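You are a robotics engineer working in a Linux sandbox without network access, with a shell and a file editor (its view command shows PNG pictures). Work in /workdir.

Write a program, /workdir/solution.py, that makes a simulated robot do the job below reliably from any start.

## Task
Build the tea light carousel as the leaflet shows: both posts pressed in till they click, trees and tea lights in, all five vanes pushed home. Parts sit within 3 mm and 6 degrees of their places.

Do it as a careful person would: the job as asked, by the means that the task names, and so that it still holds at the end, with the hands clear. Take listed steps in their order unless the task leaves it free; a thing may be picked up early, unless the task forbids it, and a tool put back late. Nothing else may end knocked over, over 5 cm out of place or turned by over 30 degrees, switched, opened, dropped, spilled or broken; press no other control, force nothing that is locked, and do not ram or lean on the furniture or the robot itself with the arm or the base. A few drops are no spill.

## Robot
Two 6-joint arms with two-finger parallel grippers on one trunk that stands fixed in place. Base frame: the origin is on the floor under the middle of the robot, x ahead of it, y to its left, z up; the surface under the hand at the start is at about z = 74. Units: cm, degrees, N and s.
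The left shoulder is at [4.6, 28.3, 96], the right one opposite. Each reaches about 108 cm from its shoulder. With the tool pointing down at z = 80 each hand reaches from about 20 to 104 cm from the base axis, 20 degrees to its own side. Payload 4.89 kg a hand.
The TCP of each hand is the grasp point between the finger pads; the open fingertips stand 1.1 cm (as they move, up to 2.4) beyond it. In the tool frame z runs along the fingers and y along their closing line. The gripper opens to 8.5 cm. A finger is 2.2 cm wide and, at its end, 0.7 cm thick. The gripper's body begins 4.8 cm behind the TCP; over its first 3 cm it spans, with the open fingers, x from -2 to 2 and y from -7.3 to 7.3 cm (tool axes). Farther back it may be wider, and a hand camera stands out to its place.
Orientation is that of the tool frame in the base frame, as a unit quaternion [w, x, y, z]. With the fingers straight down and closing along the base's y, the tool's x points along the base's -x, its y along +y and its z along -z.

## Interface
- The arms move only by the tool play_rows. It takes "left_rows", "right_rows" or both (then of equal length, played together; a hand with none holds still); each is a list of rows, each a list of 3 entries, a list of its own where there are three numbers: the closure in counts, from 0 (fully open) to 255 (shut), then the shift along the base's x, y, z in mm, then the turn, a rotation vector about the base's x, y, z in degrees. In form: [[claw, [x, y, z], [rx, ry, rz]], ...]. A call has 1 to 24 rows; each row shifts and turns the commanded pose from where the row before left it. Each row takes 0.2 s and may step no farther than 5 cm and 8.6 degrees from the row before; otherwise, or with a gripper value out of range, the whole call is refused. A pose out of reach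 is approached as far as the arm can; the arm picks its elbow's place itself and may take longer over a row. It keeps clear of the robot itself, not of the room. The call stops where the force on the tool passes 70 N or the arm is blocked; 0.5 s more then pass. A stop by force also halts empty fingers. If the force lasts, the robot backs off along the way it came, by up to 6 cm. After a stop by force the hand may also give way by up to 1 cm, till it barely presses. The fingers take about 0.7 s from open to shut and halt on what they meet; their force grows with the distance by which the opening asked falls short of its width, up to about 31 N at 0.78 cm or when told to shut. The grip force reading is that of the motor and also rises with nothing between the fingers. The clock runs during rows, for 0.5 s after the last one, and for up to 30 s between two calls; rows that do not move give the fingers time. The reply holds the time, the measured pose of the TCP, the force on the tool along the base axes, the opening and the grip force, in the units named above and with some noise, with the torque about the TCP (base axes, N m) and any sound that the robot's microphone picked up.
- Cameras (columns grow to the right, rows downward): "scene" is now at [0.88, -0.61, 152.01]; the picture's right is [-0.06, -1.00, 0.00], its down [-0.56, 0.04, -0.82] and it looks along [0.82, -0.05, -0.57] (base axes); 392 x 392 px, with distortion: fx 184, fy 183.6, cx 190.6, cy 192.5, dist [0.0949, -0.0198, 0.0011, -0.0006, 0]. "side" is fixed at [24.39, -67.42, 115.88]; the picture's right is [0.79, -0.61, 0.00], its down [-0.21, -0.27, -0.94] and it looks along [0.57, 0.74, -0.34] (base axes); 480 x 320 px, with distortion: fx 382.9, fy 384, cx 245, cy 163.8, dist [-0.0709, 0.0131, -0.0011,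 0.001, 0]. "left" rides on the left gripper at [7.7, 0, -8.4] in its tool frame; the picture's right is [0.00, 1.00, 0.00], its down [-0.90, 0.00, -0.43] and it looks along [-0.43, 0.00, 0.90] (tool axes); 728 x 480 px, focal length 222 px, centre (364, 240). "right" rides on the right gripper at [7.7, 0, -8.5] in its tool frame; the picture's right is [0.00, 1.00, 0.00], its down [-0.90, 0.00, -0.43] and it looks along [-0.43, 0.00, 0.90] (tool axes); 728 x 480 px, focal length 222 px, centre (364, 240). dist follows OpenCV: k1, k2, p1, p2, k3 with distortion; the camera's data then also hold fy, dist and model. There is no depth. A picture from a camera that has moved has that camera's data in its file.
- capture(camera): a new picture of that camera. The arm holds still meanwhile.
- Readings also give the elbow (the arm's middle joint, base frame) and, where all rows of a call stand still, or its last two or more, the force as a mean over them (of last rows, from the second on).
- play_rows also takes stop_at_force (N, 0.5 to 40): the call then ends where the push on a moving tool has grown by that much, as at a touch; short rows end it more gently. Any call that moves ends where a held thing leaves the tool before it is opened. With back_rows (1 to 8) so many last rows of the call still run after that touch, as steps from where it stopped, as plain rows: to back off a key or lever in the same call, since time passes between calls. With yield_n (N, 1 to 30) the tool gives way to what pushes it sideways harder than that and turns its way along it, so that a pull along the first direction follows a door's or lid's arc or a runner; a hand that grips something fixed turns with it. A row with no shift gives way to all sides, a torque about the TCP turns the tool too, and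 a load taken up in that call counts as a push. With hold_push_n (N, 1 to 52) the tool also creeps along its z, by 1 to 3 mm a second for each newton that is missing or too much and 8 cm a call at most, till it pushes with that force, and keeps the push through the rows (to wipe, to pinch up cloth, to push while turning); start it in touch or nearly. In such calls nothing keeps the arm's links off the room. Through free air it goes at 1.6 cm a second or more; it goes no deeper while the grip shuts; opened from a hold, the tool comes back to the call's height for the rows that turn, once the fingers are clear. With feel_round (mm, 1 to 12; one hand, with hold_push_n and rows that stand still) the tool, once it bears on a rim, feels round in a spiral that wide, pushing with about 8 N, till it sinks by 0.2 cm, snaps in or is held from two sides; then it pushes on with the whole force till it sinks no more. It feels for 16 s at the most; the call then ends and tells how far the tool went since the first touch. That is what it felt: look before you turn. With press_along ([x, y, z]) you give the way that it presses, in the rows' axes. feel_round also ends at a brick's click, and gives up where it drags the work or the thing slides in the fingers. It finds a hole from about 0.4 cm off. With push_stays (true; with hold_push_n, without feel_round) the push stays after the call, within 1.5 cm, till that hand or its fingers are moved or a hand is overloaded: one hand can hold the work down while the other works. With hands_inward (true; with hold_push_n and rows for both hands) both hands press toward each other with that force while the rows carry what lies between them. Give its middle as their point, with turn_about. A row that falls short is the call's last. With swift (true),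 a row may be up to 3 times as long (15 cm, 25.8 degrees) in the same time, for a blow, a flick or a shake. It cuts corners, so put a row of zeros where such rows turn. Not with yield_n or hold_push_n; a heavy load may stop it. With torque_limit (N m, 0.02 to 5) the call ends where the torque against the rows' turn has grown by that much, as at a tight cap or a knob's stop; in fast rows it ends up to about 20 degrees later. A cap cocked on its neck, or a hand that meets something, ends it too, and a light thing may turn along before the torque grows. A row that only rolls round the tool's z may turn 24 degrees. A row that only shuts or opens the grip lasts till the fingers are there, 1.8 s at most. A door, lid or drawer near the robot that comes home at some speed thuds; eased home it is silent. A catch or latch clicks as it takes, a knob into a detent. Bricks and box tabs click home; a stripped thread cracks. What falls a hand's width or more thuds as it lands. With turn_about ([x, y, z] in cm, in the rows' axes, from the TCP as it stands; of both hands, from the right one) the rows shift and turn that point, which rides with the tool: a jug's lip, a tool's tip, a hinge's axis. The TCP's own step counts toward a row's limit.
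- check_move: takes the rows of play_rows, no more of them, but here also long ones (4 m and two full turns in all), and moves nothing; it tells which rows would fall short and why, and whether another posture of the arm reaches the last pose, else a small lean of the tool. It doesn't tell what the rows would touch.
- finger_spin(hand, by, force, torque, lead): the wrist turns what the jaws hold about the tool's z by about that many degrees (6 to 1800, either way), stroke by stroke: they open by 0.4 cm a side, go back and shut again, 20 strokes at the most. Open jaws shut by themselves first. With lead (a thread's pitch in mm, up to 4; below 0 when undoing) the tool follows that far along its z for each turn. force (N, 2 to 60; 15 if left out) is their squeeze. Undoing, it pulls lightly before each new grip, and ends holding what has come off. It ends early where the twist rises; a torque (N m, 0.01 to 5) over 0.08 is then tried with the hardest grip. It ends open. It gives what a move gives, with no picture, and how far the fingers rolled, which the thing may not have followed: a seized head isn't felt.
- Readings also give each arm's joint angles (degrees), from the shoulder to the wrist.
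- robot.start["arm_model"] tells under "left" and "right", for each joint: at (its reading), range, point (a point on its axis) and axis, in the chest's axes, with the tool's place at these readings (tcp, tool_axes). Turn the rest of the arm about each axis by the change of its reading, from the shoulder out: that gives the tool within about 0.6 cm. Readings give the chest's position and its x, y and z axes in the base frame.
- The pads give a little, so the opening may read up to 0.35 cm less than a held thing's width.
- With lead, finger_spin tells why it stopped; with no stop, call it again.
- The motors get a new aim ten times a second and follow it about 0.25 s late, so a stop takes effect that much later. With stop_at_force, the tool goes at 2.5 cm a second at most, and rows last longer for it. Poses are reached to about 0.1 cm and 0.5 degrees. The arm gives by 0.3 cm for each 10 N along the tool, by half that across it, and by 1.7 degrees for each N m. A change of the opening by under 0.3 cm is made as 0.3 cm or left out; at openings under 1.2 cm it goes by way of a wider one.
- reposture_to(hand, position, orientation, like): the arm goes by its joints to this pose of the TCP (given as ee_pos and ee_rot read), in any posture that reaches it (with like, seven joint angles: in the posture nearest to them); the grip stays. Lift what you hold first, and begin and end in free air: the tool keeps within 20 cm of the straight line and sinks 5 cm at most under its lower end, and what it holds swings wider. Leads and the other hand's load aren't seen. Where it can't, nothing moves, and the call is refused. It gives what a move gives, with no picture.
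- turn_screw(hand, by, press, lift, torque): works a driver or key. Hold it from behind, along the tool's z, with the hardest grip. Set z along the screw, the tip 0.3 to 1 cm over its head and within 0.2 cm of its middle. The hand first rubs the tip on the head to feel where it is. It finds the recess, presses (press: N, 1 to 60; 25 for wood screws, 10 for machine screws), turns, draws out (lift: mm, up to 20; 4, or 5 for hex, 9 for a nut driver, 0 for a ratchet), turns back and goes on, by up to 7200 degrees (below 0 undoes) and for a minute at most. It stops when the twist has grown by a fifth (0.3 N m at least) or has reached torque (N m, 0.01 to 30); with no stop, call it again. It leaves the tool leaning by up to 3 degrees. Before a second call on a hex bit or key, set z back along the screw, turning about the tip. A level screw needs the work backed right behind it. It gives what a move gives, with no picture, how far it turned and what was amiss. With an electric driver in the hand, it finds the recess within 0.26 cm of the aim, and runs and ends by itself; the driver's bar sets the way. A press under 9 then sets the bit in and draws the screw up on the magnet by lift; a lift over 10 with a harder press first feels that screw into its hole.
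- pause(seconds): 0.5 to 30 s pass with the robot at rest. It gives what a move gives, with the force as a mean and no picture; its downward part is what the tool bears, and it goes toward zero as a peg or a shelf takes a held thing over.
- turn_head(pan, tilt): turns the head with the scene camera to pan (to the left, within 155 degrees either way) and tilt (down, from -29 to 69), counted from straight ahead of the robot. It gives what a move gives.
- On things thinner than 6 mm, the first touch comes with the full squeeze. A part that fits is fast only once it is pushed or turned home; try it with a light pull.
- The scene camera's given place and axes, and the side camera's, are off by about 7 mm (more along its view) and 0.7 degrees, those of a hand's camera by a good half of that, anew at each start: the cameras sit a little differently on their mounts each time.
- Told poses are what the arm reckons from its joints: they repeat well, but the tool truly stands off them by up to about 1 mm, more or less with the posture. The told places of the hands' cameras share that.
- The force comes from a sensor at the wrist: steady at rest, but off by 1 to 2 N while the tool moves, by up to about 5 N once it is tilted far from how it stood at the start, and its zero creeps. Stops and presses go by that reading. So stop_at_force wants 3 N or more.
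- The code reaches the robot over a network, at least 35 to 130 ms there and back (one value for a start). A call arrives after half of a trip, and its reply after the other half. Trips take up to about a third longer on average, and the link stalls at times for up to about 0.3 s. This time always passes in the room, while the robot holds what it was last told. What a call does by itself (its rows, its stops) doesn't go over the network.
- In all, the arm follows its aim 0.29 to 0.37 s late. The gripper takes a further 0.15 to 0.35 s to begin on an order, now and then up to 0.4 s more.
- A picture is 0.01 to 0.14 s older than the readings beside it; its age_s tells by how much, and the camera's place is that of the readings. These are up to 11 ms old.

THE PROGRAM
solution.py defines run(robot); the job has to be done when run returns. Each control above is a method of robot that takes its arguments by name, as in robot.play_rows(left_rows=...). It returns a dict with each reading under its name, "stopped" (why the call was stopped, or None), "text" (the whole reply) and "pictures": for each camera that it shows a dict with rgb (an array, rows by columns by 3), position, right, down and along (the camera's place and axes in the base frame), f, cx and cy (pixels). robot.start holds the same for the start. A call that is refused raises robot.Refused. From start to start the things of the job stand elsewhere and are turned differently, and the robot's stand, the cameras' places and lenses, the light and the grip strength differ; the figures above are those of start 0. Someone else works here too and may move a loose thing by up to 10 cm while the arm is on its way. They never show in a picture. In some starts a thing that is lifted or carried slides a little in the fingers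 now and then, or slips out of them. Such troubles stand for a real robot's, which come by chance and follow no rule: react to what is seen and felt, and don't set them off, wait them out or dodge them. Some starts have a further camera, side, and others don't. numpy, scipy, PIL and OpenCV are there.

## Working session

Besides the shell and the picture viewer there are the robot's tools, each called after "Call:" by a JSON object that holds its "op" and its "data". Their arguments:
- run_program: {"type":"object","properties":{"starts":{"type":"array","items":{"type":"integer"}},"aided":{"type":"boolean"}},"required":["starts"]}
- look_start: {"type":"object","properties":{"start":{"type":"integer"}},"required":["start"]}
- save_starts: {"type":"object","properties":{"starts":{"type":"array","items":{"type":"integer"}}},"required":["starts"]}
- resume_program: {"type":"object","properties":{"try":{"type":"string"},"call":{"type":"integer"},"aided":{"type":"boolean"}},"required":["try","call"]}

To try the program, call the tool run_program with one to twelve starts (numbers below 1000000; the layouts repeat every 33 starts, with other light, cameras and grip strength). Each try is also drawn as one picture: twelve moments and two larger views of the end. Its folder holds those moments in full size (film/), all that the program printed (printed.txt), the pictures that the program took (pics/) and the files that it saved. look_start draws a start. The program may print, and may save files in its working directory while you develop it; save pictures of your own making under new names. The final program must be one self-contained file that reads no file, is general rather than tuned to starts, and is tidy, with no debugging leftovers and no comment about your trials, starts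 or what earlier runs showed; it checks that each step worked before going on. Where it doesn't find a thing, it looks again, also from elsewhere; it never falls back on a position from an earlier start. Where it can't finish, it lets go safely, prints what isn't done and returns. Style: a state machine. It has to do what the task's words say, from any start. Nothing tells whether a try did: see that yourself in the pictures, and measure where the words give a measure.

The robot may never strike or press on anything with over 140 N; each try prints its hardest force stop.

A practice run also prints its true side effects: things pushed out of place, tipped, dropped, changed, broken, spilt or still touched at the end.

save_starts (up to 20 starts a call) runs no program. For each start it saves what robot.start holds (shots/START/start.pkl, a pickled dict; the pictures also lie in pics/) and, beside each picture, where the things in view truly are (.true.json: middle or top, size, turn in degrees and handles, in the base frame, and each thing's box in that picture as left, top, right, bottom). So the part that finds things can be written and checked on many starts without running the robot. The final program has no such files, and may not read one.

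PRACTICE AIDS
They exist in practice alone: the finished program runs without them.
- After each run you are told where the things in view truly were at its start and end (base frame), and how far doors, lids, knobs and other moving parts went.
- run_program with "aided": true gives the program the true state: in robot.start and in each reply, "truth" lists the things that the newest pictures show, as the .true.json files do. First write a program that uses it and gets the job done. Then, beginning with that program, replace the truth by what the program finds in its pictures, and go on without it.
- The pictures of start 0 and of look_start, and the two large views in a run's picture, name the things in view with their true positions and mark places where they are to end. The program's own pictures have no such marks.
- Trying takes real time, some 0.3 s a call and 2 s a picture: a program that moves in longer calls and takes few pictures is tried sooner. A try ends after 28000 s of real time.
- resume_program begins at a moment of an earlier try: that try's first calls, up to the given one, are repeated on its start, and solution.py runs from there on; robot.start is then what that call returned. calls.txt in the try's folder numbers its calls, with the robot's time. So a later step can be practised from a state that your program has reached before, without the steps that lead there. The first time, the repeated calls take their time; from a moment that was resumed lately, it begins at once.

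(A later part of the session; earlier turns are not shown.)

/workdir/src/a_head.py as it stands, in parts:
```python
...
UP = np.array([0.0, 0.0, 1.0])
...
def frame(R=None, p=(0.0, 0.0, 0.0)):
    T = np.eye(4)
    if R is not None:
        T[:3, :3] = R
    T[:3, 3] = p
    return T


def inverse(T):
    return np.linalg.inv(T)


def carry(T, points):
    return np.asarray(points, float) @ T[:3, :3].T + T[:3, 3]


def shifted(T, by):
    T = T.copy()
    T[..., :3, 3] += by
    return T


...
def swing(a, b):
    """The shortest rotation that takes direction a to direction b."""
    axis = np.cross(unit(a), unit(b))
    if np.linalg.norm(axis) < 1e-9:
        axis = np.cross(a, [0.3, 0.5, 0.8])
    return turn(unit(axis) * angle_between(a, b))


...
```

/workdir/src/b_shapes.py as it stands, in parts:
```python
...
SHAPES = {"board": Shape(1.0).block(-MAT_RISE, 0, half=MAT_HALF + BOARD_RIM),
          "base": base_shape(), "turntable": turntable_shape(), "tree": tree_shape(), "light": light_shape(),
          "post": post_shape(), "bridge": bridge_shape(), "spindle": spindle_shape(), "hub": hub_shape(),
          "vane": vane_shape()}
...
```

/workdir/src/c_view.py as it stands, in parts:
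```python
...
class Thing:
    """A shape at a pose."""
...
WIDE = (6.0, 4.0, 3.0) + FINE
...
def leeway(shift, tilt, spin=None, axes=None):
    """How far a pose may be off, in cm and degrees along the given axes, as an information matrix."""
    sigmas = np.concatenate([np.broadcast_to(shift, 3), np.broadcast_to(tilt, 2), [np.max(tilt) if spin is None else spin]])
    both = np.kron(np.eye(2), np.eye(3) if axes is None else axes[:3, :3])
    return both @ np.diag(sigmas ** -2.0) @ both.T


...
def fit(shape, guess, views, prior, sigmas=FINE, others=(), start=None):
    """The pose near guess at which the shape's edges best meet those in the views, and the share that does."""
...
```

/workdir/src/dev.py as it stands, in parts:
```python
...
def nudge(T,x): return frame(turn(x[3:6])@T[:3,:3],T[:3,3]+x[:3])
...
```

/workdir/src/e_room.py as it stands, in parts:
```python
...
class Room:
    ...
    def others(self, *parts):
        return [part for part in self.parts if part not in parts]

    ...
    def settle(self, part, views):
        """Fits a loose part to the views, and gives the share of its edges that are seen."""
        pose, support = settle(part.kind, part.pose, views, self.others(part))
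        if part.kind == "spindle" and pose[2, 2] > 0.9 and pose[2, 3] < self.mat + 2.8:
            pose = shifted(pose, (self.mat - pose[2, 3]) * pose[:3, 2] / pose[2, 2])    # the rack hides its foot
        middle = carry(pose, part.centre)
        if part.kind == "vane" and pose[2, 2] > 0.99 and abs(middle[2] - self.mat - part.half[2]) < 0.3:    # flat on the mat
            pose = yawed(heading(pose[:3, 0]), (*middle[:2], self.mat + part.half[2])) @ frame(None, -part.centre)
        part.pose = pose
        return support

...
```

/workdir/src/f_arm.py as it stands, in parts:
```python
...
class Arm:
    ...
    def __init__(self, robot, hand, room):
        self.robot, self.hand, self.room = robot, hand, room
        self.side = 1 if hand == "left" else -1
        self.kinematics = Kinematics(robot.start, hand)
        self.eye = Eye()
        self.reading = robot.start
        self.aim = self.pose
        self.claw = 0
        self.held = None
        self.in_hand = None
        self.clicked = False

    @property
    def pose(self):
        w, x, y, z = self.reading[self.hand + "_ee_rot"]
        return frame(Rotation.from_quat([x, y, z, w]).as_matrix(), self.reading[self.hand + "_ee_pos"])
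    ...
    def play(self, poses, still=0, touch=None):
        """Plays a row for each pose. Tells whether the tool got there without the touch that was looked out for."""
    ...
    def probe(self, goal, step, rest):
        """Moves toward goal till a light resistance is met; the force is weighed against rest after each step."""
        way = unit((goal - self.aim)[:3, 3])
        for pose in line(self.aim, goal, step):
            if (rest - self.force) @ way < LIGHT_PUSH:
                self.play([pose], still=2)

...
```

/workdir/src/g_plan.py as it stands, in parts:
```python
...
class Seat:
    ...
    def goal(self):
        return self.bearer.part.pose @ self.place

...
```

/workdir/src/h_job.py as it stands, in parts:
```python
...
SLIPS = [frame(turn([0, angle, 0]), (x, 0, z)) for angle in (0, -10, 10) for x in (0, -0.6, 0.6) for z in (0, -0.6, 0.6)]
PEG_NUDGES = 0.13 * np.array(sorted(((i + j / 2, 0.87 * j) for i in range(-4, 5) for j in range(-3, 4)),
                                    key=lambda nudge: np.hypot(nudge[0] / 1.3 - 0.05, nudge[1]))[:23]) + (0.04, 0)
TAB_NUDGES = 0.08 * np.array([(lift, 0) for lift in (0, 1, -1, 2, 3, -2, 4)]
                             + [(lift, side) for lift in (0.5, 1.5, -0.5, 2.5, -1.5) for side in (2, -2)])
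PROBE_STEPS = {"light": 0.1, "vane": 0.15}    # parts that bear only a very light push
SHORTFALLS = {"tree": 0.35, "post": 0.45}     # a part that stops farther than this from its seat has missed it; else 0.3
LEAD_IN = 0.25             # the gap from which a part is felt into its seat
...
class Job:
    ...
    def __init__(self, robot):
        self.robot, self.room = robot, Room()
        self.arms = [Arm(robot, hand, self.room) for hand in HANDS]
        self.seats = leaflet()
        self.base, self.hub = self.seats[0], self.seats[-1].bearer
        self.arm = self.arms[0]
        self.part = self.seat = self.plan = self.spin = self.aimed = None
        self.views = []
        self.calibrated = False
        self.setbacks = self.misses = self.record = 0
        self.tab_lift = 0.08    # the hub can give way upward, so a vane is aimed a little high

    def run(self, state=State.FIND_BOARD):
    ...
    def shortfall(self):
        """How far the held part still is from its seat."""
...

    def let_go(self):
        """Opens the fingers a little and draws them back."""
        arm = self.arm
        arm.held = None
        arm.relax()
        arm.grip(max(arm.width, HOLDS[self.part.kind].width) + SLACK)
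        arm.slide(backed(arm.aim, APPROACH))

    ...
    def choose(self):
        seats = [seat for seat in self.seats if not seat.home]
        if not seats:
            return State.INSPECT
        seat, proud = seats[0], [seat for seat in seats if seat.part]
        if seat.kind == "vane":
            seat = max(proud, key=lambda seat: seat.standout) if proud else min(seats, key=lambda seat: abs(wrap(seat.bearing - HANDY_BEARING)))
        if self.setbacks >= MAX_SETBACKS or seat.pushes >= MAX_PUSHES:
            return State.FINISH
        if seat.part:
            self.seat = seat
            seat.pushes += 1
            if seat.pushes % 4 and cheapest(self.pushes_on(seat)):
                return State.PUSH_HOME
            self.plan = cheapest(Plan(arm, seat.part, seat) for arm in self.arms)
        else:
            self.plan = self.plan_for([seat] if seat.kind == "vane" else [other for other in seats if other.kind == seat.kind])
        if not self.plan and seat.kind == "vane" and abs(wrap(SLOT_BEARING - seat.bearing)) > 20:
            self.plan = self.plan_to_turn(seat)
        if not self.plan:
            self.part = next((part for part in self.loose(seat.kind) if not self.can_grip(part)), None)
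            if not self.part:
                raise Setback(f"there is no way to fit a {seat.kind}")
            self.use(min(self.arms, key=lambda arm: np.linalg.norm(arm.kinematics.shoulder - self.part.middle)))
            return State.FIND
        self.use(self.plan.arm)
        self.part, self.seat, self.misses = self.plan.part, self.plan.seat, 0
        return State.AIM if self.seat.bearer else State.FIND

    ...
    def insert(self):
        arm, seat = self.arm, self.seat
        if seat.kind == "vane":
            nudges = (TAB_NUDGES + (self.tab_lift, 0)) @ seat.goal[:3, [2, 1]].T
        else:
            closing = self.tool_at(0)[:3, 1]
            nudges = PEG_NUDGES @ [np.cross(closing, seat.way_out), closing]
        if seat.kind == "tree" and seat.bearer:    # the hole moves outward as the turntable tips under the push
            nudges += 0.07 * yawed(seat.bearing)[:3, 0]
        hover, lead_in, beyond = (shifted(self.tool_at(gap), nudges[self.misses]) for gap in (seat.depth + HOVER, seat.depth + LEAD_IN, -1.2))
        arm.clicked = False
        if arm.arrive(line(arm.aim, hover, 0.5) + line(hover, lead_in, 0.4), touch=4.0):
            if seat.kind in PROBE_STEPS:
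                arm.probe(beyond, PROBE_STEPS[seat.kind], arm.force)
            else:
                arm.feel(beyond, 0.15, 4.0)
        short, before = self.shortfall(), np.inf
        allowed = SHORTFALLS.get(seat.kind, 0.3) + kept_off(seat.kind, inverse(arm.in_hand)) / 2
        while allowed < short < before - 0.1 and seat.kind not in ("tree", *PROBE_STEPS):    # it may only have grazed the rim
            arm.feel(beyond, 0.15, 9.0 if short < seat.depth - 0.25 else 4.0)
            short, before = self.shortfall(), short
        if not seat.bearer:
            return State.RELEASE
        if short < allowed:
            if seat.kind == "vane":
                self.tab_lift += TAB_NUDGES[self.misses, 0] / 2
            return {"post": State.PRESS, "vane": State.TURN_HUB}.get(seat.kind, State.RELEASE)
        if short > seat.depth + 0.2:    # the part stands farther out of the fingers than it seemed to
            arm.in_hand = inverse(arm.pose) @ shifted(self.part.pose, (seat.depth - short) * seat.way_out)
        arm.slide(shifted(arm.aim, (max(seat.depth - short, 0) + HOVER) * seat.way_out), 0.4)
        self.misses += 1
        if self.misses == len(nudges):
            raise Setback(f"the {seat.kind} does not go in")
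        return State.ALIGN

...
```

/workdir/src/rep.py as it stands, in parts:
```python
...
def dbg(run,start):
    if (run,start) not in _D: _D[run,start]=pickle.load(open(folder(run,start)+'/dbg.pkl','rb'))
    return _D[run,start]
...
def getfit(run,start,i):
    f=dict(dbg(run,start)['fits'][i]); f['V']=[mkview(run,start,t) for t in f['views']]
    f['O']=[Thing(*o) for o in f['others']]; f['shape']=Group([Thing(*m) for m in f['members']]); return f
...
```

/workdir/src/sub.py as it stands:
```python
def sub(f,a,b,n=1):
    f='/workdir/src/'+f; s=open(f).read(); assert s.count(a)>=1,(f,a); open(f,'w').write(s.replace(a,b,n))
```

```bash
cd /workdir/src; python3 t_ins.py 47 13 vane | sed -e 's/  */ /g' -e 's/0\././g' | head -30; python3 t_ins.py 47 7 vane | sed -e 's/  */ /g' -e 's/0\././g' | head -20
```

```text
PLAN right
 #511 s.76 e[-.09 -.12 -.09] t3.4/31 | s.59 e[-.14 -.09 -.11] t.6/0 | depth 1.80 off z.09 s.04 F[ .1 -1.7 .6] -> TURN_HUB
PLAN right
 #558 s.71 e[-.1 -.13 -.07] t33.4/34 | s.72 e[-.13 -.12 -.1 ] t3.7/4 | depth .51 off z.02 s-.07 F[ 1.1 -2.1 -. ] -> ALIGN
 #568 s.72 e[-.15 -.08 -.05] t33.1/33 | s.66 e[-.09 -.16 -.1 ] t3.6/4 | depth 1.45 off z.11 s-.11 F[ 1.5 -1.3 .9] -> TURN_HUB
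PLAN right
 #611 s.75 e[-.18 -.13 -.1 ] t34.5/35 | s.72 e[-.16 -.09 -.1 ] t4.5/5 | depth .56 off z.08 s-.15 F[ 1. -2.3 .3] -> ALIGN
 #621 s.74 e[-.1 -.1 -.1] t34.2/35 | s.57 e[-.11 -.14 -.1 ] t4.5/5 | depth .28 off z.19 s-.16 F[ .4 -2.2 -. ] -> ALIGN
 #629 s.75 e[-.17 -.1 -.07] t34.7/35 | s.58 e[-.13 -.15 -.09] t4.5/5 | depth .22 off z.01 s-.10 F[ 1.2 -2.3 .1] -> ALIGN
 #637 s.76 e[-.08 -.17 -.02] t34.5/35 | s.60 e[-.12 -.12 -.09] t4.5/5 | depth .18 off z.24 s-.28 F[ .6 -1.3 . ] -> ALIGN
 #644 s.76 e[-.15 -.13 -.09] t34.6/35 | s.51 e[-.13 -.11 -.09] t4.5/5 | depth 1.30 off z.30 s-.26 F[ 1.2 -1.2 -.2] -> TURN_HUB
PLAN right
 #686 s.74 e[-.09 -.09 -.11] t32.4/32 | s.66 e[-.08 -.07 -.09] t4.4/5 | depth .39 off z.30 s-.14 F[ 1.2 -2.1 .7] -> ALIGN
 #695 s.75 e[-.08 -.16 -.14] t32.1/31 | s.67 e[-.13 -.08 -.08] t4.4/6 | depth .25 off z.31 s-.18 F[ 1.3 -2.7 .3] -> ALIGN
 #703 s.76 e[-.13 -.09 -.06] t32.5/32 | s.65 e[-.12 -.07 -.08] t4.4/6 | depth .19 off z.19 s-.13 F[ .7 -1.3 .5] -> ALIGN
 #710 s.76 e[-.1 -.11 -.03] t32.3/32 | s.70 e[-.12 -.07 -.08] t4.4/6 | depth .11 off z.35 s-.21 F[ .8 -1.2 .5] -> ALIGN
 #717 s.77 e[-.16 -.19 -.1 ] t32.4/32 | s.63 e[-.15 -.07 -.08] t4.4/6 | depth .12 off z.37 s-.22 F[ .7 -1.3 .6] -> ALIGN
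 #724 s.77 e[-.06 -.1 -.1 ] t32.3/32 | s.64 e[-.12 -.05 -.08] t4.4/5 | depth .14 off z.05 s-.06 F[ 1.1 -1.6 .1] -> ALIGN
 #731 s.77 e[-.14 -.15 -.09] t32.3/32 | s.65 e[-.12 -.06 -.08] t4.4/6 | depth .16 off z.48 s-.33 F[ .6 -1.3 .3] -> ALIGN
 #738 s.77 e[-.1 -.2 -.1] t32.0/32 | s.64 e[-.12 -.06 -.09] t4.4/6 | depth .14 off z.34 s-.06 F[ .6 -1.5 .3] -> ALIGN
 #745 s.77 e[-.16 -.17 -.04] t32.2/32 | s.66 e[-.13 -.06 -.08] t4.4/6 | depth .14 off z.10 s-.35 F[ .5 -1.3 -. ] -> ALIGN
 #752 s.78 e[-.05 -.16 -.07] t32.5/33 | s.62 e[-.11 -.04 -.08] t4.4/6 | depth .16 off z.42 s-.13 F[ 1.1 -1. .2] -> ALIGN
 #759 s.77 e[-.12 -.17 -.06] t32.5/33 | s.63 e[-.12 -.04 -.08] t4.4/6 | depth .17 off z.23 s-.34 F[ .6 -1.2 .3] -> ALIGN
 #766 s.77 e[-.15 -.17 -.08] t32.1/32 | s.64 e[-.14 -.05 -.09] t4.4/6 | depth 1.42 off z.29 s-.08 F[ .7 -1.4 -.1] -> TURN_HUB
PLAN right
 #810 s.81 e[-.11 -.08 -.04] t28.8/28 | s.58 e[-.03 -.14 -.1 ] t2.0/2 | depth 1.86 off z.22 s-.17 F[ 1. -2.2 .2] -> TURN_HUB
PLAN right
PLAN right
PLAN right
 #399 s.74 e[-.01 -.01 -.01] t29.5/28 | s.59 e[-.03 -.1 -.08] t.7/0 | depth .41 off z.05 s-.09 F[-.1 -1.6 -.2] -> ALIGN
 #408 s.75 e[ . -.02 -.05] t29.4/29 | s.59 e[ .02 -.05 -.08] t.7/0 | depth 1.77 off z.12 s.03 F[-.3 -1.5 1.2] -> TURN_HUB
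PLAN right
 #454 s.73 e[-.1 .02 . ] t34.1/32 | s.71 e[-.08 -.09 -.05] t4.4/3 | depth 1.92 off z.10 s-.07 F[ 1.3 -3.5 1.7] -> TURN_HUB
PLAN right
 #503 s.74 e[-.12 .03 -.01] t33.7/33 | s.66 e[-.04 -.01 -.06] t4.4/5 | depth 1.82 off z.16 s-.10 F[ 1.8 -1.2 . ] -> TURN_HUB
PLAN right
 #552 s.73 e[-.13 . .01] t3.8/29 | s.68 e[-.05 .02 -.06] t4.6/5 | depth 1.69 off z.18 s-.10 F[ 1. -2.2 .6] -> TURN_HUB
PLAN right
 #599 s.76 e[-.04 -.02 -.05] t28.2/27 | s.58 e[-.02 -.05 -.09] t3.7/4 | depth .37 off z.13 s-.08 F[ 1.4 -2. -.1] -> ALIGN
 #608 s.76 e[-.11 -.05 -.02] t28.1/27 | s.57 e[ .06 -.02 -.09] t3.7/5 | depth .29 off z.18 s-.14 F[ 1.3 -2. .1] -> ALIGN
 #616 s.75 e[-.12 -.03 .03] t28.0/27 | s.50 e[ .06 .01 -.09] t3.6/5 | depth .28 off z.07 s-.08 F[ .3 -1.9 -.5] -> ALIGN
 #624 s.75 e[-.12 .02 .03] t28.3/27 | s.52 e[ .04 .03 -.09] t3.6/5 | depth .21 off z.18 s-.19 F[ 1.2 -2. .3] -> ALIGN
 #632 s.75 e[-.09 -.02 .07] t28.5/27 | s.50 e[ .03 .03 -.09] t3.6/5 | depth .24 off z.34 s-.18 F[ .4 -2.3 .3] -> ALIGN
 #640 s.76 e[-.1 -.03 .04] t28.4/27 | s.49 e[ .16 .06 -.09] t3.7/6 | depth .15 off z-.06 s-.00 F[ .7 -1.1 -. ] -> ALIGN
 #647 s.76 e[-.15 .01 -.01] t28.3/27 | s.49 e[ .13 .05 -.09] t3.6/5 | depth .24 off z.35 s-.22 F[ .8 -1.9 -.9] -> ALIGN
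 #655 s.75 e[-.16 -.01 .01] t28.1/27 | s.51 e[ .12 .04 -.09] t3.7/6 | depth 1.42 off z.26 s.00 F[ .5 -1.5 -.3] -> TURN_HUB
PLAN right
PLAN right
```

```bash
cd /workdir/src; grep -A1 "CHOOSE" /workdir/runs/047_start14/log.txt | grep -B1 vane | grep CHOOSE | cut -d' ' -f1 | tr '\n' ' '; python3 - <<'E'
from sub import sub
sub('h_job.py','''            nudges = (TAB_NUDGES + (self.tab_lift, 0)) @ seat.goal[:3, [2, 1]].T
''','''            nudges = TAB_NUDGES @ [UP, np.cross(UP, seat.way_out)]
''')
sub('h_job.py','''            if seat.kind in PROBE_STEPS:
                arm.probe(beyond, PROBE_STEPS[seat.kind], arm.force)
            else:
''','''            if seat.kind == "vane" and seat.bearer:
                self.feel_for_slot(beyond)
            elif seat.kind in DELICATE:
                arm.probe(beyond, 0.1, arm.force)
            else:
''')
sub('h_job.py','''("tree", *PROBE_STEPS)''','''("tree", *DELICATE)''')
sub('h_job.py','''            if seat.kind == "vane":
                self.tab_lift += TAB_NUDGES[self.misses, 0] / 2
''','''            if self.misses and seat.kind != "vane":
                arm.bias += 0.7 * PEG_NUDGES[self.misses]
''')
sub('h_job.py','''            nudges = PEG_NUDGES @ [np.cross''','''            nudges = (PEG_NUDGES + arm.bias) @ [np.cross''')
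sub('h_job.py','''key=lambda nudge: np.hypot(nudge[0] / 1.3 - 0.05, nudge[1]))[:23]) + (0.04, 0)''','''key=lambda nudge: np.hypot(nudge[0] / 2.3 - 0.03, nudge[1]))[:23])''')
sub('h_job.py','''for i in range(-4, 5) for j in range(-3, 4))''','''for i in range(-5, 6) for j in range(-2, 3))''')
sub('h_job.py','''TAB_NUDGES = 0.08 * np.array([(lift, 0) for lift in (0, 1, -1, 2, 3, -2, 4)]
                             + [(lift, side) for lift in (0.5, 1.5, -0.5, 2.5, -1.5) for side in (2, -2)])
PROBE_STEPS = {"light": 0.1, "vane": 0.15}    # parts that bear only a very light push
''','''TAB_NUDGES = np.array([(0.06, -0.05), (-0.1, -0.05), (0.0, 0.12), (0.0, -0.2), (-0.25, 0.0), (0.2, -0.05), (-0.15, 0.2), (-0.15, -0.25)])
DELICATE = ("light", "vane")                  # parts that bear only a very light push
''')
sub('h_job.py','''        self.tab_lift = 0.08    # the hub can give way upward, so a vane is aimed a little high
''','')
sub('f_arm.py','''        self.clicked = False

    @property
    def pose''','''        self.clicked = False
        self.bias = np.array([0.04, 0.0])    # how far beyond and beside its seat a part has to be aimed

    @property
    def pose''')
sub('h_job.py','''        if short > seat.depth + 0.2:    # the part stands farther out of the fingers than it seemed to
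            arm.in_hand = inverse(arm.pose) @ shifted(self.part.pose, (seat.depth - short) * seat.way_out)
''','''        if short > seat.depth + 0.35:    # the part is farther from the camera than it seemed to be
            sight = (self.part.pose - arm.pose @ arm.eye.mount)[:3, 3]
            arm.in_hand = inverse(arm.pose) @ shifted(self.part.pose, sight * (seat.depth - short) / (sight @ seat.way_out))
''')
sub('h_job.py','''    def let_go(self):''','''    def feel_for_slot(self, beyond):
        """Pushes the held vane lightly against the hub, and slides its tab up till it sinks into the slot."""
        arm, rest = self.arm, self.arm.force
        arm.probe(beyond, 0.15, rest)
        for _ in range(13):
            if self.shortfall() > 0.3:
                beyond = shifted(beyond, 0.06 * UP)
                arm.play([shifted(arm.aim, 0.06 * UP)], still=2)
                arm.probe(beyond, 0.12, rest)

    def let_go(self):''')
sub('e_room.py','''        middle = carry(pose, part.centre)
''','''        if part.kind in ("light", "hub") and 0.99 < pose[2, 2]:    # their lean is hard to see
            upright = frame(swing(pose[:3, 2], UP) @ pose[:3, :3], pose[:3, 3])
            upright, backing = fit(part.shape, upright, views, leeway(0.2, 0.03, 3.0), WIDE[2:], self.others(part))
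            if backing > support - 0.06:
                pose, support = upright, backing
        middle = carry(pose, part.centre)
''')
E
cat > t_level.py <<'E'
exec(open('/workdir/src/rep.py').read().split("if __name__")[0])
np.set_printoptions(suppress=True, linewidth=200, precision=2)
for run,s in [(47,7),(47,8),(47,12),(47,13),(47,14),(47,15),(45,10),(45,11)]:
    D=dbg(run,s)
    for i,f in enumerate(D['fits']):
        k=f['members'][0][0]
        if f['state']=='FIND' and k in('light','hub') and f['support']>0.5:
            g=getfit(run,s,i); pose=f['pose']; T=min([t for t in f['truth'] if k in t['name'].split()[-1]],key=lambda t:np.linalg.norm(t['centre']-pose[:3,3]))
            up=frame(swing(pose[:3, 2], UP) @ pose[:3, :3], pose[:3, 3]); up,b=fit(SHAPES[k],up,g['V'],leeway(0.2,0.03,3.0),WIDE[2:],g['O'])
            z=0.78 if k=='light' else 1
            print(s,k,'tilt %.1f true %s s %.2f level %.2f'%(Thing(k,pose).tilt,T['tilt'],f['support'],b),carry(pose,z*UP)-T['centre'],carry(up,z*UP)-T['centre'])
E
python3 t_level.py
```

```text
#402 #448 #524 #572 #732 #783 #826 7 light tilt 19.0 true 19 s 0.77 level 0.51 [-0.01  0.09 -0.05] [ 0.13  0.17 -0.1 ]
7 light tilt 4.3 true 0 s 0.83 level 0.81 [ 0.1  -0.04 -0.15] [ 0.03 -0.02 -0.17]
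7 hub tilt 0.8 true 0 s 0.86 level 0.86 [-0.02 -0.07 -0.06] [-0.02 -0.07 -0.07]
8 light tilt 1.3 true 0 s 0.85 level 0.86 [ 0.06  0.07 -0.06] [ 0.07  0.08 -0.06]
8 light tilt 4.0 true 0 s 0.87 level 0.87 [ 0.05  0.06 -0.05] [ 0.09  0.07 -0.06]
8 hub tilt 0.3 true 0 s 0.89 level 0.89 [ 0.06  0.06 -0.06] [ 0.06  0.06 -0.06]
12 light tilt 1.5 true 0 s 0.85 level 0.81 [ 0.08 -0.01 -0.12] [ 0.1  -0.01 -0.11]
12 light tilt 2.0 true 0 s 0.89 level 0.89 [ 0.05 -0.05 -0.01] [ 0.07  0.   -0.05]
12 light tilt 2.8 true 0 s 0.89 level 0.84 [ 0.1  -0.08 -0.03] [ 0.07 -0.06 -0.02]
12 hub tilt 0.6 true 0 s 0.86 level 0.85 [-0.06 -0.02 -0.03] [-0.07 -0.02 -0.03]
13 light tilt 1.2 true 0 s 0.84 level 0.83 [-0.04 -0.07 -0.03] [-0.05 -0.06 -0.03]
13 light tilt 2.1 true 0 s 0.89 level 0.88 [-0.04 -0.14 -0.06] [-0.06 -0.12 -0.06]
13 hub tilt 0.3 true 0 s 0.88 level 0.88 [-0.08 -0.12 -0.07] [-0.08 -0.12 -0.07]
14 light tilt 3.5 true 0 s 0.86 level 0.85 [-0.04 -0.03 -0.06] [ 0.01 -0.05 -0.03]
14 light tilt 5.7 true 0 s 0.85 level 0.85 [ 0.03 -0.   -0.03] [ 0.09 -0.02 -0.03]
14 light tilt 2.0 true 0 s 0.90 level 0.89 [ 0.01 -0.06  0.07] [-0.03 -0.04  0.08]
14 hub tilt 0.1 true 0 s 0.90 level 0.90 [-0.03 -0.04 -0.01] [-0.03 -0.04 -0.01]
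15 light tilt 18.5 true 18 s 0.86 level 0.63 [-0.1  -0.07 -0.04] [-0.03  0.03 -0.3 ]
15 light tilt 2.4 true 0 s 0.88 level 0.87 [-0.05 -0.02 -0.02] [-0.06 -0.01 -0.02]
15 light tilt 0.5 true 0 s 0.90 level 0.91 [-0.08 -0.02  0.  ] [-0.08 -0.03  0.  ]
15 hub tilt 0.5 true 0 s 0.90 level 0.90 [-0.06  0.01 -0.08] [-0.06  0.   -0.08]
10 light tilt 0.7 true 0 s 0.88 level 0.87 [-0.01 -0.02 -0.18] [ 0.   -0.02 -0.18]
10 light tilt 1.6 true 0 s 0.87 level 0.85 [-0.   -0.06 -0.08] [ 0.02 -0.04 -0.08]
10 light tilt 2.0 true 0 s 0.88 level 0.88 [-0.03 -0.07 -0.07] [-0.05 -0.06 -0.06]
10 hub tilt 0.4 true 0 s 0.88 level 0.88 [-0.07 -0.07 -0.13] [-0.07 -0.07 -0.13]
11 light tilt 5.5 true 0 s 0.80 level 0.81 [0.07 0.04 0.04] [ 0.1  -0.03  0.01]
11 light tilt 1.6 true 0 s 0.91 level 0.91 [ 0.06  0.07 -0.02] [0.02 0.05 0.02]
11 hub tilt 0.5 true 0 s 0.87 level 0.87 [ 0.07 -0.09  0.03] [ 0.06 -0.09  0.02]
```

```bash
cd /workdir/src; ls -la; cat mk.sh; wc -l a_head* b_* c_* d_* e_* f_* g_* h_* z_*; cat z_debug.py
```

```text
total 404
drwxr-xr-x  2 agent agent  4096 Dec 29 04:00 .
drwxr-xr-x 10 agent agent  4096 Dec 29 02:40 ..
-rw-r--r--  1 agent agent  6282 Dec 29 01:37 a_head.py
-rw-r--r--  1 agent agent 16002 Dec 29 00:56 b_shapes.py
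-rw-r--r--  1 agent agent 13970 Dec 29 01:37 c_view.py
-rw-r--r--  1 agent agent  8824 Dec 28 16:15 d_find.py
-rw-r--r--  1 agent agent  4409 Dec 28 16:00 dev.py
-rw-r--r--  1 agent agent  1081 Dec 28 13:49 e1.py
-rw-r--r--  1 agent agent  1395 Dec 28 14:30 e2.py
-rw-r--r--  1 agent agent   817 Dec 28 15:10 e3.py
-rw-r--r--  1 agent agent   816 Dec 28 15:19 e4.py
-rw-r--r--  1 agent agent  1016 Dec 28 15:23 e5.py
-rw-r--r--  1 agent agent  1775 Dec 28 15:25 e6.py
-rw-r--r--  1 agent agent   436 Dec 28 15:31 e7.py
-rw-r--r--  1 agent agent  1127 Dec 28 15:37 e8.py
-rw-r--r--  1 agent agent  1302 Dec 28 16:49 e9.py
-rw-r--r--  1 agent agent  8622 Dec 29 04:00 e_room.py
-rw-r--r--  1 agent agent 12202 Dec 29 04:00 f_arm.py
-rw-r--r--  1 agent agent 15404 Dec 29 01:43 g_plan.py
-rw-r--r--  1 agent agent   962 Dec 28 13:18 geo.py
-rw-r--r--  1 agent agent 35319 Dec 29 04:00 h_job.py
-rw-r--r--  1 agent agent   364 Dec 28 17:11 lg.sh
-rw-r--r--  1 agent agent   302 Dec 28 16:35 mk.sh
-rw-r--r--  1 agent agent   866 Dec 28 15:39 mont.py
-rw-r--r--  1 agent agent   277 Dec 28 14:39 pr.sh
-rw-r--r--  1 agent agent  1826 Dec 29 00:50 rep.py
-rw-r--r--  1 agent agent   373 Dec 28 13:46 show.py
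-rw-r--r--  1 agent agent   127 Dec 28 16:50 sub.py
-rw-r--r--  1 agent agent  1727 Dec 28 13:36 t1.py
-rw-r--r--  1 agent agent   861 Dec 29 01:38 t_a.py
-rw-r--r--  1 agent agent  1503 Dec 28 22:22 t_al.py
-rw-r--r--  1 agent agent   906 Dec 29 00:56 t_b.py
-rw-r--r--  1 agent agent  1473 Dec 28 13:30 t_cal.py
-rw-r--r--  1 agent agent  1401 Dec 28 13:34 t_cal2.py
-rw-r--r--  1 agent agent   497 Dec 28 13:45 t_cal3.py
-rw-r--r--  1 agent agent  2915 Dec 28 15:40 t_col.py
-rw-r--r--  1 agent agent  1545 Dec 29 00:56 t_find.py
-rw-r--r--  1 agent agent  3180 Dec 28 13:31 t_geo.py
-rw-r--r--  1 agent agent   950 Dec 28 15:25 t_hub2.py
-rw-r--r--  1 agent agent  1734 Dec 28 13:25 t_ik.py
-rw-r--r--  1 agent agent   462 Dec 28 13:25 t_ik2.py
-rw-r--r--  1 agent agent  1366 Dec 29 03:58 t_ins.py
-rw-r--r--  1 agent agent   949 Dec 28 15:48 t_lay.py
-rw-r--r--  1 agent agent   869 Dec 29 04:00 t_level.py
-rw-r--r--  1 agent agent  1471 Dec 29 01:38 t_nudge.py
-rw-r--r--  1 agent agent  1280 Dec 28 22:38 t_out.py
-rw-r--r--  1 agent agent   748 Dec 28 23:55 t_pf.py
-rw-r--r--  1 agent agent  3505 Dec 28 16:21 t_plan.py
-rw-r--r--  1 agent agent   826 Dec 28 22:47 t_push.py
-rw-r--r--  1 agent agent   820 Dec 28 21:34 t_rad.py
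-rw-r--r--  1 agent agent   438 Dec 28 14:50 t_reach.py
-rw-r--r--  1 agent agent  1246 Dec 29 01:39 t_route.py
-rw-r--r--  1 agent agent  1530 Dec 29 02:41 t_route2.py
-rw-r--r--  1 agent agent   641 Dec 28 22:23 t_short.py
-rw-r--r--  1 agent agent   787 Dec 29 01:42 t_shove.py
-rw-r--r--  1 agent agent   636 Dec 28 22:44 t_sup.py
-rw-r--r--  1 agent agent  1207 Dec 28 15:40 t_survey.py
-rw-r--r--  1 agent agent  1073 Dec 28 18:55 t_tilt.py
-rw-r--r--  1 agent agent   302 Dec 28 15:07 t_vane.py
-rw-r--r--  1 agent agent   759 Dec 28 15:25 t_vane2.py
-rw-r--r--  1 agent agent   539 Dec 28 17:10 t_x.py
-rw-r--r--  1 agent agent  1001 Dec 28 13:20 x2.py
-rw-r--r--  1 agent agent  1527 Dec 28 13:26 x3.py
-rw-r--r--  1 agent agent  1161 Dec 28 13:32 x4.py
-rw-r--r--  1 agent agent  1912 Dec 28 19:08 x5.py
-rw-r--r--  1 agent agent   525 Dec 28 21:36 x6.py
-rw-r--r--  1 agent agent   547 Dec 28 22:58 x7.py
-rw-r--r--  1 agent agent  1788 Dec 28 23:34 x8.py
-rw-r--r--  1 agent agent   864 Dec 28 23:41 x9.py
-rw-r--r--  1 agent agent  2489 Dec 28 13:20 x_lib.py
-rw-r--r--  1 agent agent  2788 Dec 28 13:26 x_lib2.py
-rw-r--r--  1 agent agent  8204 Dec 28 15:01 x_lib3.py
-rw-r--r--  1 agent agent  7051 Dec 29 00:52 z_debug.py
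cd /workdir/src; cat {a_head,b_shapes,c_view,d_find,e_room,f_arm,g_plan,h_job}.py > ../solution.py
if [ "$1" != final ]; then cat z_debug.py >> ../solution.py; [ -n "$1" ] && sed -i "s/^RESUME = None/RESUME = ('$1', $2)/" ../solution.py; fi
python3 -m py_compile ../solution.py && wc -l ../solution.py
   165 a_head.py
   304 b_shapes.py
   282 c_view.py
   148 d_find.py
   153 e_room.py
   244 f_arm.py
   299 g_plan.py
   700 h_job.py
    93 z_debug.py
  2388 total


# ---- development wrapper
import pickle, time, os, traceback
np.set_printoptions(suppress=True, linewidth=200, precision=2)
RESUME = None
STOP = 5
LOG = open('log.txt', 'w'); DBG = dict(n=0, truth=[], views=[], fits=[], t0=time.time(), sim=0)
def note(*a): print(*a, file=LOG, flush=True)
class Spy:
    def __init__(s, r): s.r = r; s.Refused = r.Refused; s.start = r.start
    def play_rows(s, **k):
        o = s.r.play_rows(**k); DBG['n'] += 1; DBG['sim'] = o['time']; h = 'left' if 'left_rows' in k else 'right'
        ex = [l for l in o['text'].split('\n') if not l.startswith(('time', 'left', 'right', 'chest', 'head'))]
        if o['stopped'] or ex or DBG.get('v'): note('    #%d' % DBG['n'], h[0], len(k[h + '_rows']), o[h + '_ee_pos'], o.get(h + '_mean force', o[h + '_force']), 'w', o[h + '_width'], (o['stopped'] or '')[:60], ' | '.join(ex)[:100] if not o['stopped'] else '')
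        return o
    def capture(s, **k):
        o = s.r.capture(**k); DBG['n'] += 1; DBG['truth'] = o.get('truth') or []; return o
_pic = Arm.picture
def _picture(s):
    v = _pic(s); v.n = DBG['n']; v.hand = s.hand; cv2.imwrite('v%03d.png' % v.n, v.rgb[:, :, ::-1].astype(np.uint8)); return v
Arm.picture = _picture
_play = Arm.play
def _p(s, poses, still=0, touch=None):
    poses = list(poses); q0 = s.kinematics.solve(s.aim)[0]; r = _play(s, poses, still, touch)
    if poses and r and not touch and DBG['state'] not in ('PRESS',):
        d, a = apart(poses[-1], s.pose)
        if d > 0.3 or a > 1.5:
            q, m = s.kinematics.solve(np.array(poses)); note('    #%d OFF %.2f %.1f' % (DBG['n'], d, a), len(poses), 'from', q0.round(), 'want', poses[-1][:3, 3], q[-1].round(), 'm%.1f' % m.min(), 'got', s.pose[:3, 3], s.kinematics.solve(s.pose)[0].round(), s.reading[s.hand + '_joint angles'], [l for l in s.reading['text'].split('\n') if 'allow' in l or 'short' in l])
    return r
Arm.play = _p
def true_of(kind, p):
    c = [t for t in DBG['truth'] if kind in t['name'].split()[-1]]
    if not c: return ''
    t = min(c, key=lambda t: np.linalg.norm(p - t['centre'])); return 'true %s t%s y%s' % (np.array(t['centre']), t.get('tilt'), t.get('yaw'))
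def plain(sh): return [(m.kind, m.pose.copy()) for m in sh.members] if isinstance(sh, Group) else [(next(k for k in SHAPES if SHAPES[k] is sh), np.eye(4))]
_fit = fit; _settle = settle; _best = best_fit; depth = [0]
def rec(tag, sh, guess, views, others, res, prior=None):
    if depth[0] or not views: return
    m = plain(sh); th = Thing(m[0][0], res[0] @ m[0][1]); g = Thing(m[0][0], guess @ m[0][1])
    DBG['fits'].append(dict(tag=tag, state=DBG['state'], members=m, guess=guess, prior=prior, pose=res[0], support=res[1], others=[(o.kind, o.pose.copy()) for o in others], views=[(v.n, v.hand, v.tool, v.eye.mount.copy(), v.width, v.f, v.centre, v.eye.cast) for v in views], truth=DBG['truth']))
    note('   f%d %s %s%s v%s s%.2f %s t%.1f y%.0f d%s r%.1f' % (len(DBG['fits']) - 1, tag, th.kind, '+%d' % (len(m) - 1) if len(m) > 1 else '', [v.n for v in views], res[1], th.middle, th.tilt, heading(th.pose[:3, 0]), th.middle - g.middle, apart(th.pose, g.pose)[1]), true_of(th.kind, th.middle))
def nested(f, *a):
    depth[0] += 1
    try: return f(*a)
    finally: depth[0] -= 1
def fit(sh, guess, views, prior, sigmas=FINE, others=(), start=None):
    r = nested(_fit, sh, guess, views, prior, sigmas, others, start)
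    if start is None: rec('fit', sh, guess, views, others, r, prior)
    return r
_weigh = Job.weigh_up_grip
def _w(s, v):
    a = s.arm.in_hand; _weigh(s, v); d = apart(a @ frame(None, s.part.centre), s.arm.in_hand @ frame(None, s.part.centre))
    if d[0] > 0.2 or d[1] > 3: note('   SLIP %.2f %.1f' % d, s.part.middle, 't%.1f' % s.part.tilt, true_of(s.part.kind, s.part.middle))
Job.weigh_up_grip = _w
def best_fit(sh, guesses, views, prior, sigmas, others):
    r = nested(_best, sh, guesses, views, prior, sigmas, others); rec('best', sh, min(guesses, key=lambda g: apart(g, r[0])[1]), views, others, r, prior); return r
def settle(kind, rough, views, others):
    r = nested(_settle, kind, rough, views, others)
    if DBG['state'] != 'IDENTIFY' or r[1] > 0.4: rec('settle', SHAPES[kind], rough, views, others, r)
    return r
def snapshot(j):
    P = j.room.parts; r = j.room
    return dict(room=(r.table, r.table_edge, r.board.pose, r.clutter_corner), parts=[(p.kind, p.pose.copy()) for p in P], seats=[(P.index(s.part) if s.part in P else None, s.home) for s in j.seats], arms=[(a.eye.mount, a.eye.cast, a.claw, a.aim) for a in j.arms], arm=j.arms.index(j.arm))
def restore(j, folder, call):
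    D = pickle.load(open('/workdir/runs/%s/dbg.pkl' % folder, 'rb')); d = D['snaps'][call]; r = j.room
    r.table, r.table_edge, b, r.clutter_corner = d['room']; r.board = Thing('board', b); r.clutter = D['clutter'].astype(np.float32); r.parts = [Thing(k, frame(Rotation.from_matrix(T[:3, :3]).as_matrix(), T[:3, 3])) for k, T in d['parts']]
    for s, (i, h) in zip(j.seats, d['seats']): s.part = None if i is None else r.parts[i]; s.home = h
    for a, x in zip(j.arms, d['arms']): a.eye.mount, a.eye.cast, a.claw, a.aim = x
    j.record = len(j.base.load())
    j.arm = j.arms[d['arm']]; j.calibrated = True; DBG['n'] = call
def run(robot):
    spy = Spy(robot); state = State.FIND_BOARD; snaps = {}
    resumed = robot.start.get('time', 9) > 1
    if resumed:
        spy.start = dict(pickle.load(open('/workdir/runs/%s/dbg.pkl' % RESUME[0], 'rb'))['start'], **robot.start); spy.start.update({k: v for k, v in robot.pause(seconds=0.5).items()})
    j = Job(spy)
    if resumed: restore(j, *RESUME); DBG['n'] += 1; state = State.CHOOSE
    try:
        while state is not State.DONE:
            DBG['state'] = state.name; DBG['v'] = state.name in ('INSERT', 'PRESS', 'TURN_HUB', 'PRESS_ON_TOP', 'PUSH_HOME')
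            if state is State.CHOOSE: snaps[DBG['n']] = snapshot(j)
            note('#%d %s sim%.0f real%.0f' % (DBG['n'], state.name, DBG['sim'], time.time() - DBG['t0']))
            n = j.setbacks; last = state; state = j.step(state)
            if j.setbacks > n: note('  !!! SETBACK in', last.name, j.setbacks)
            if last is State.CHOOSE and j.plan: note('   plan', j.arm.hand, j.part.kind, j.part.middle, '->', j.seat.goal[:3, 3], 'cost %.1f pitch %.0f' % (j.plan.cost, angle_between(j.plan.grasp[:3, 2], -UP)))
            if last is State.ALIGN and state is State.INSERT: note('   target', j.tool_at(j.seat.depth)[:3, 3], 'way', j.seat.way_out)
            if last is State.INSERT and state is State.ALIGN: note('  !!! MISS', j.part.kind); print('miss', j.part.kind, end='; ')
            if j.setbacks > STOP or time.time() - DBG['t0'] > 4200: print('too long'); break
    except Exception:
        print(traceback.format_exc()[-700:]); note(traceback.format_exc())
    print('calls %d sim %.0f real %.0f' % (DBG['n'], DBG['sim'], time.time() - DBG['t0']))
    pickle.dump(dict(snaps=snaps, fits=DBG['fits'], clutter=j.room.clutter.astype(np.float16), start={k: v for k, v in spy.start.items() if k != 'pictures'}), open('dbg.pkl', 'wb'))
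```

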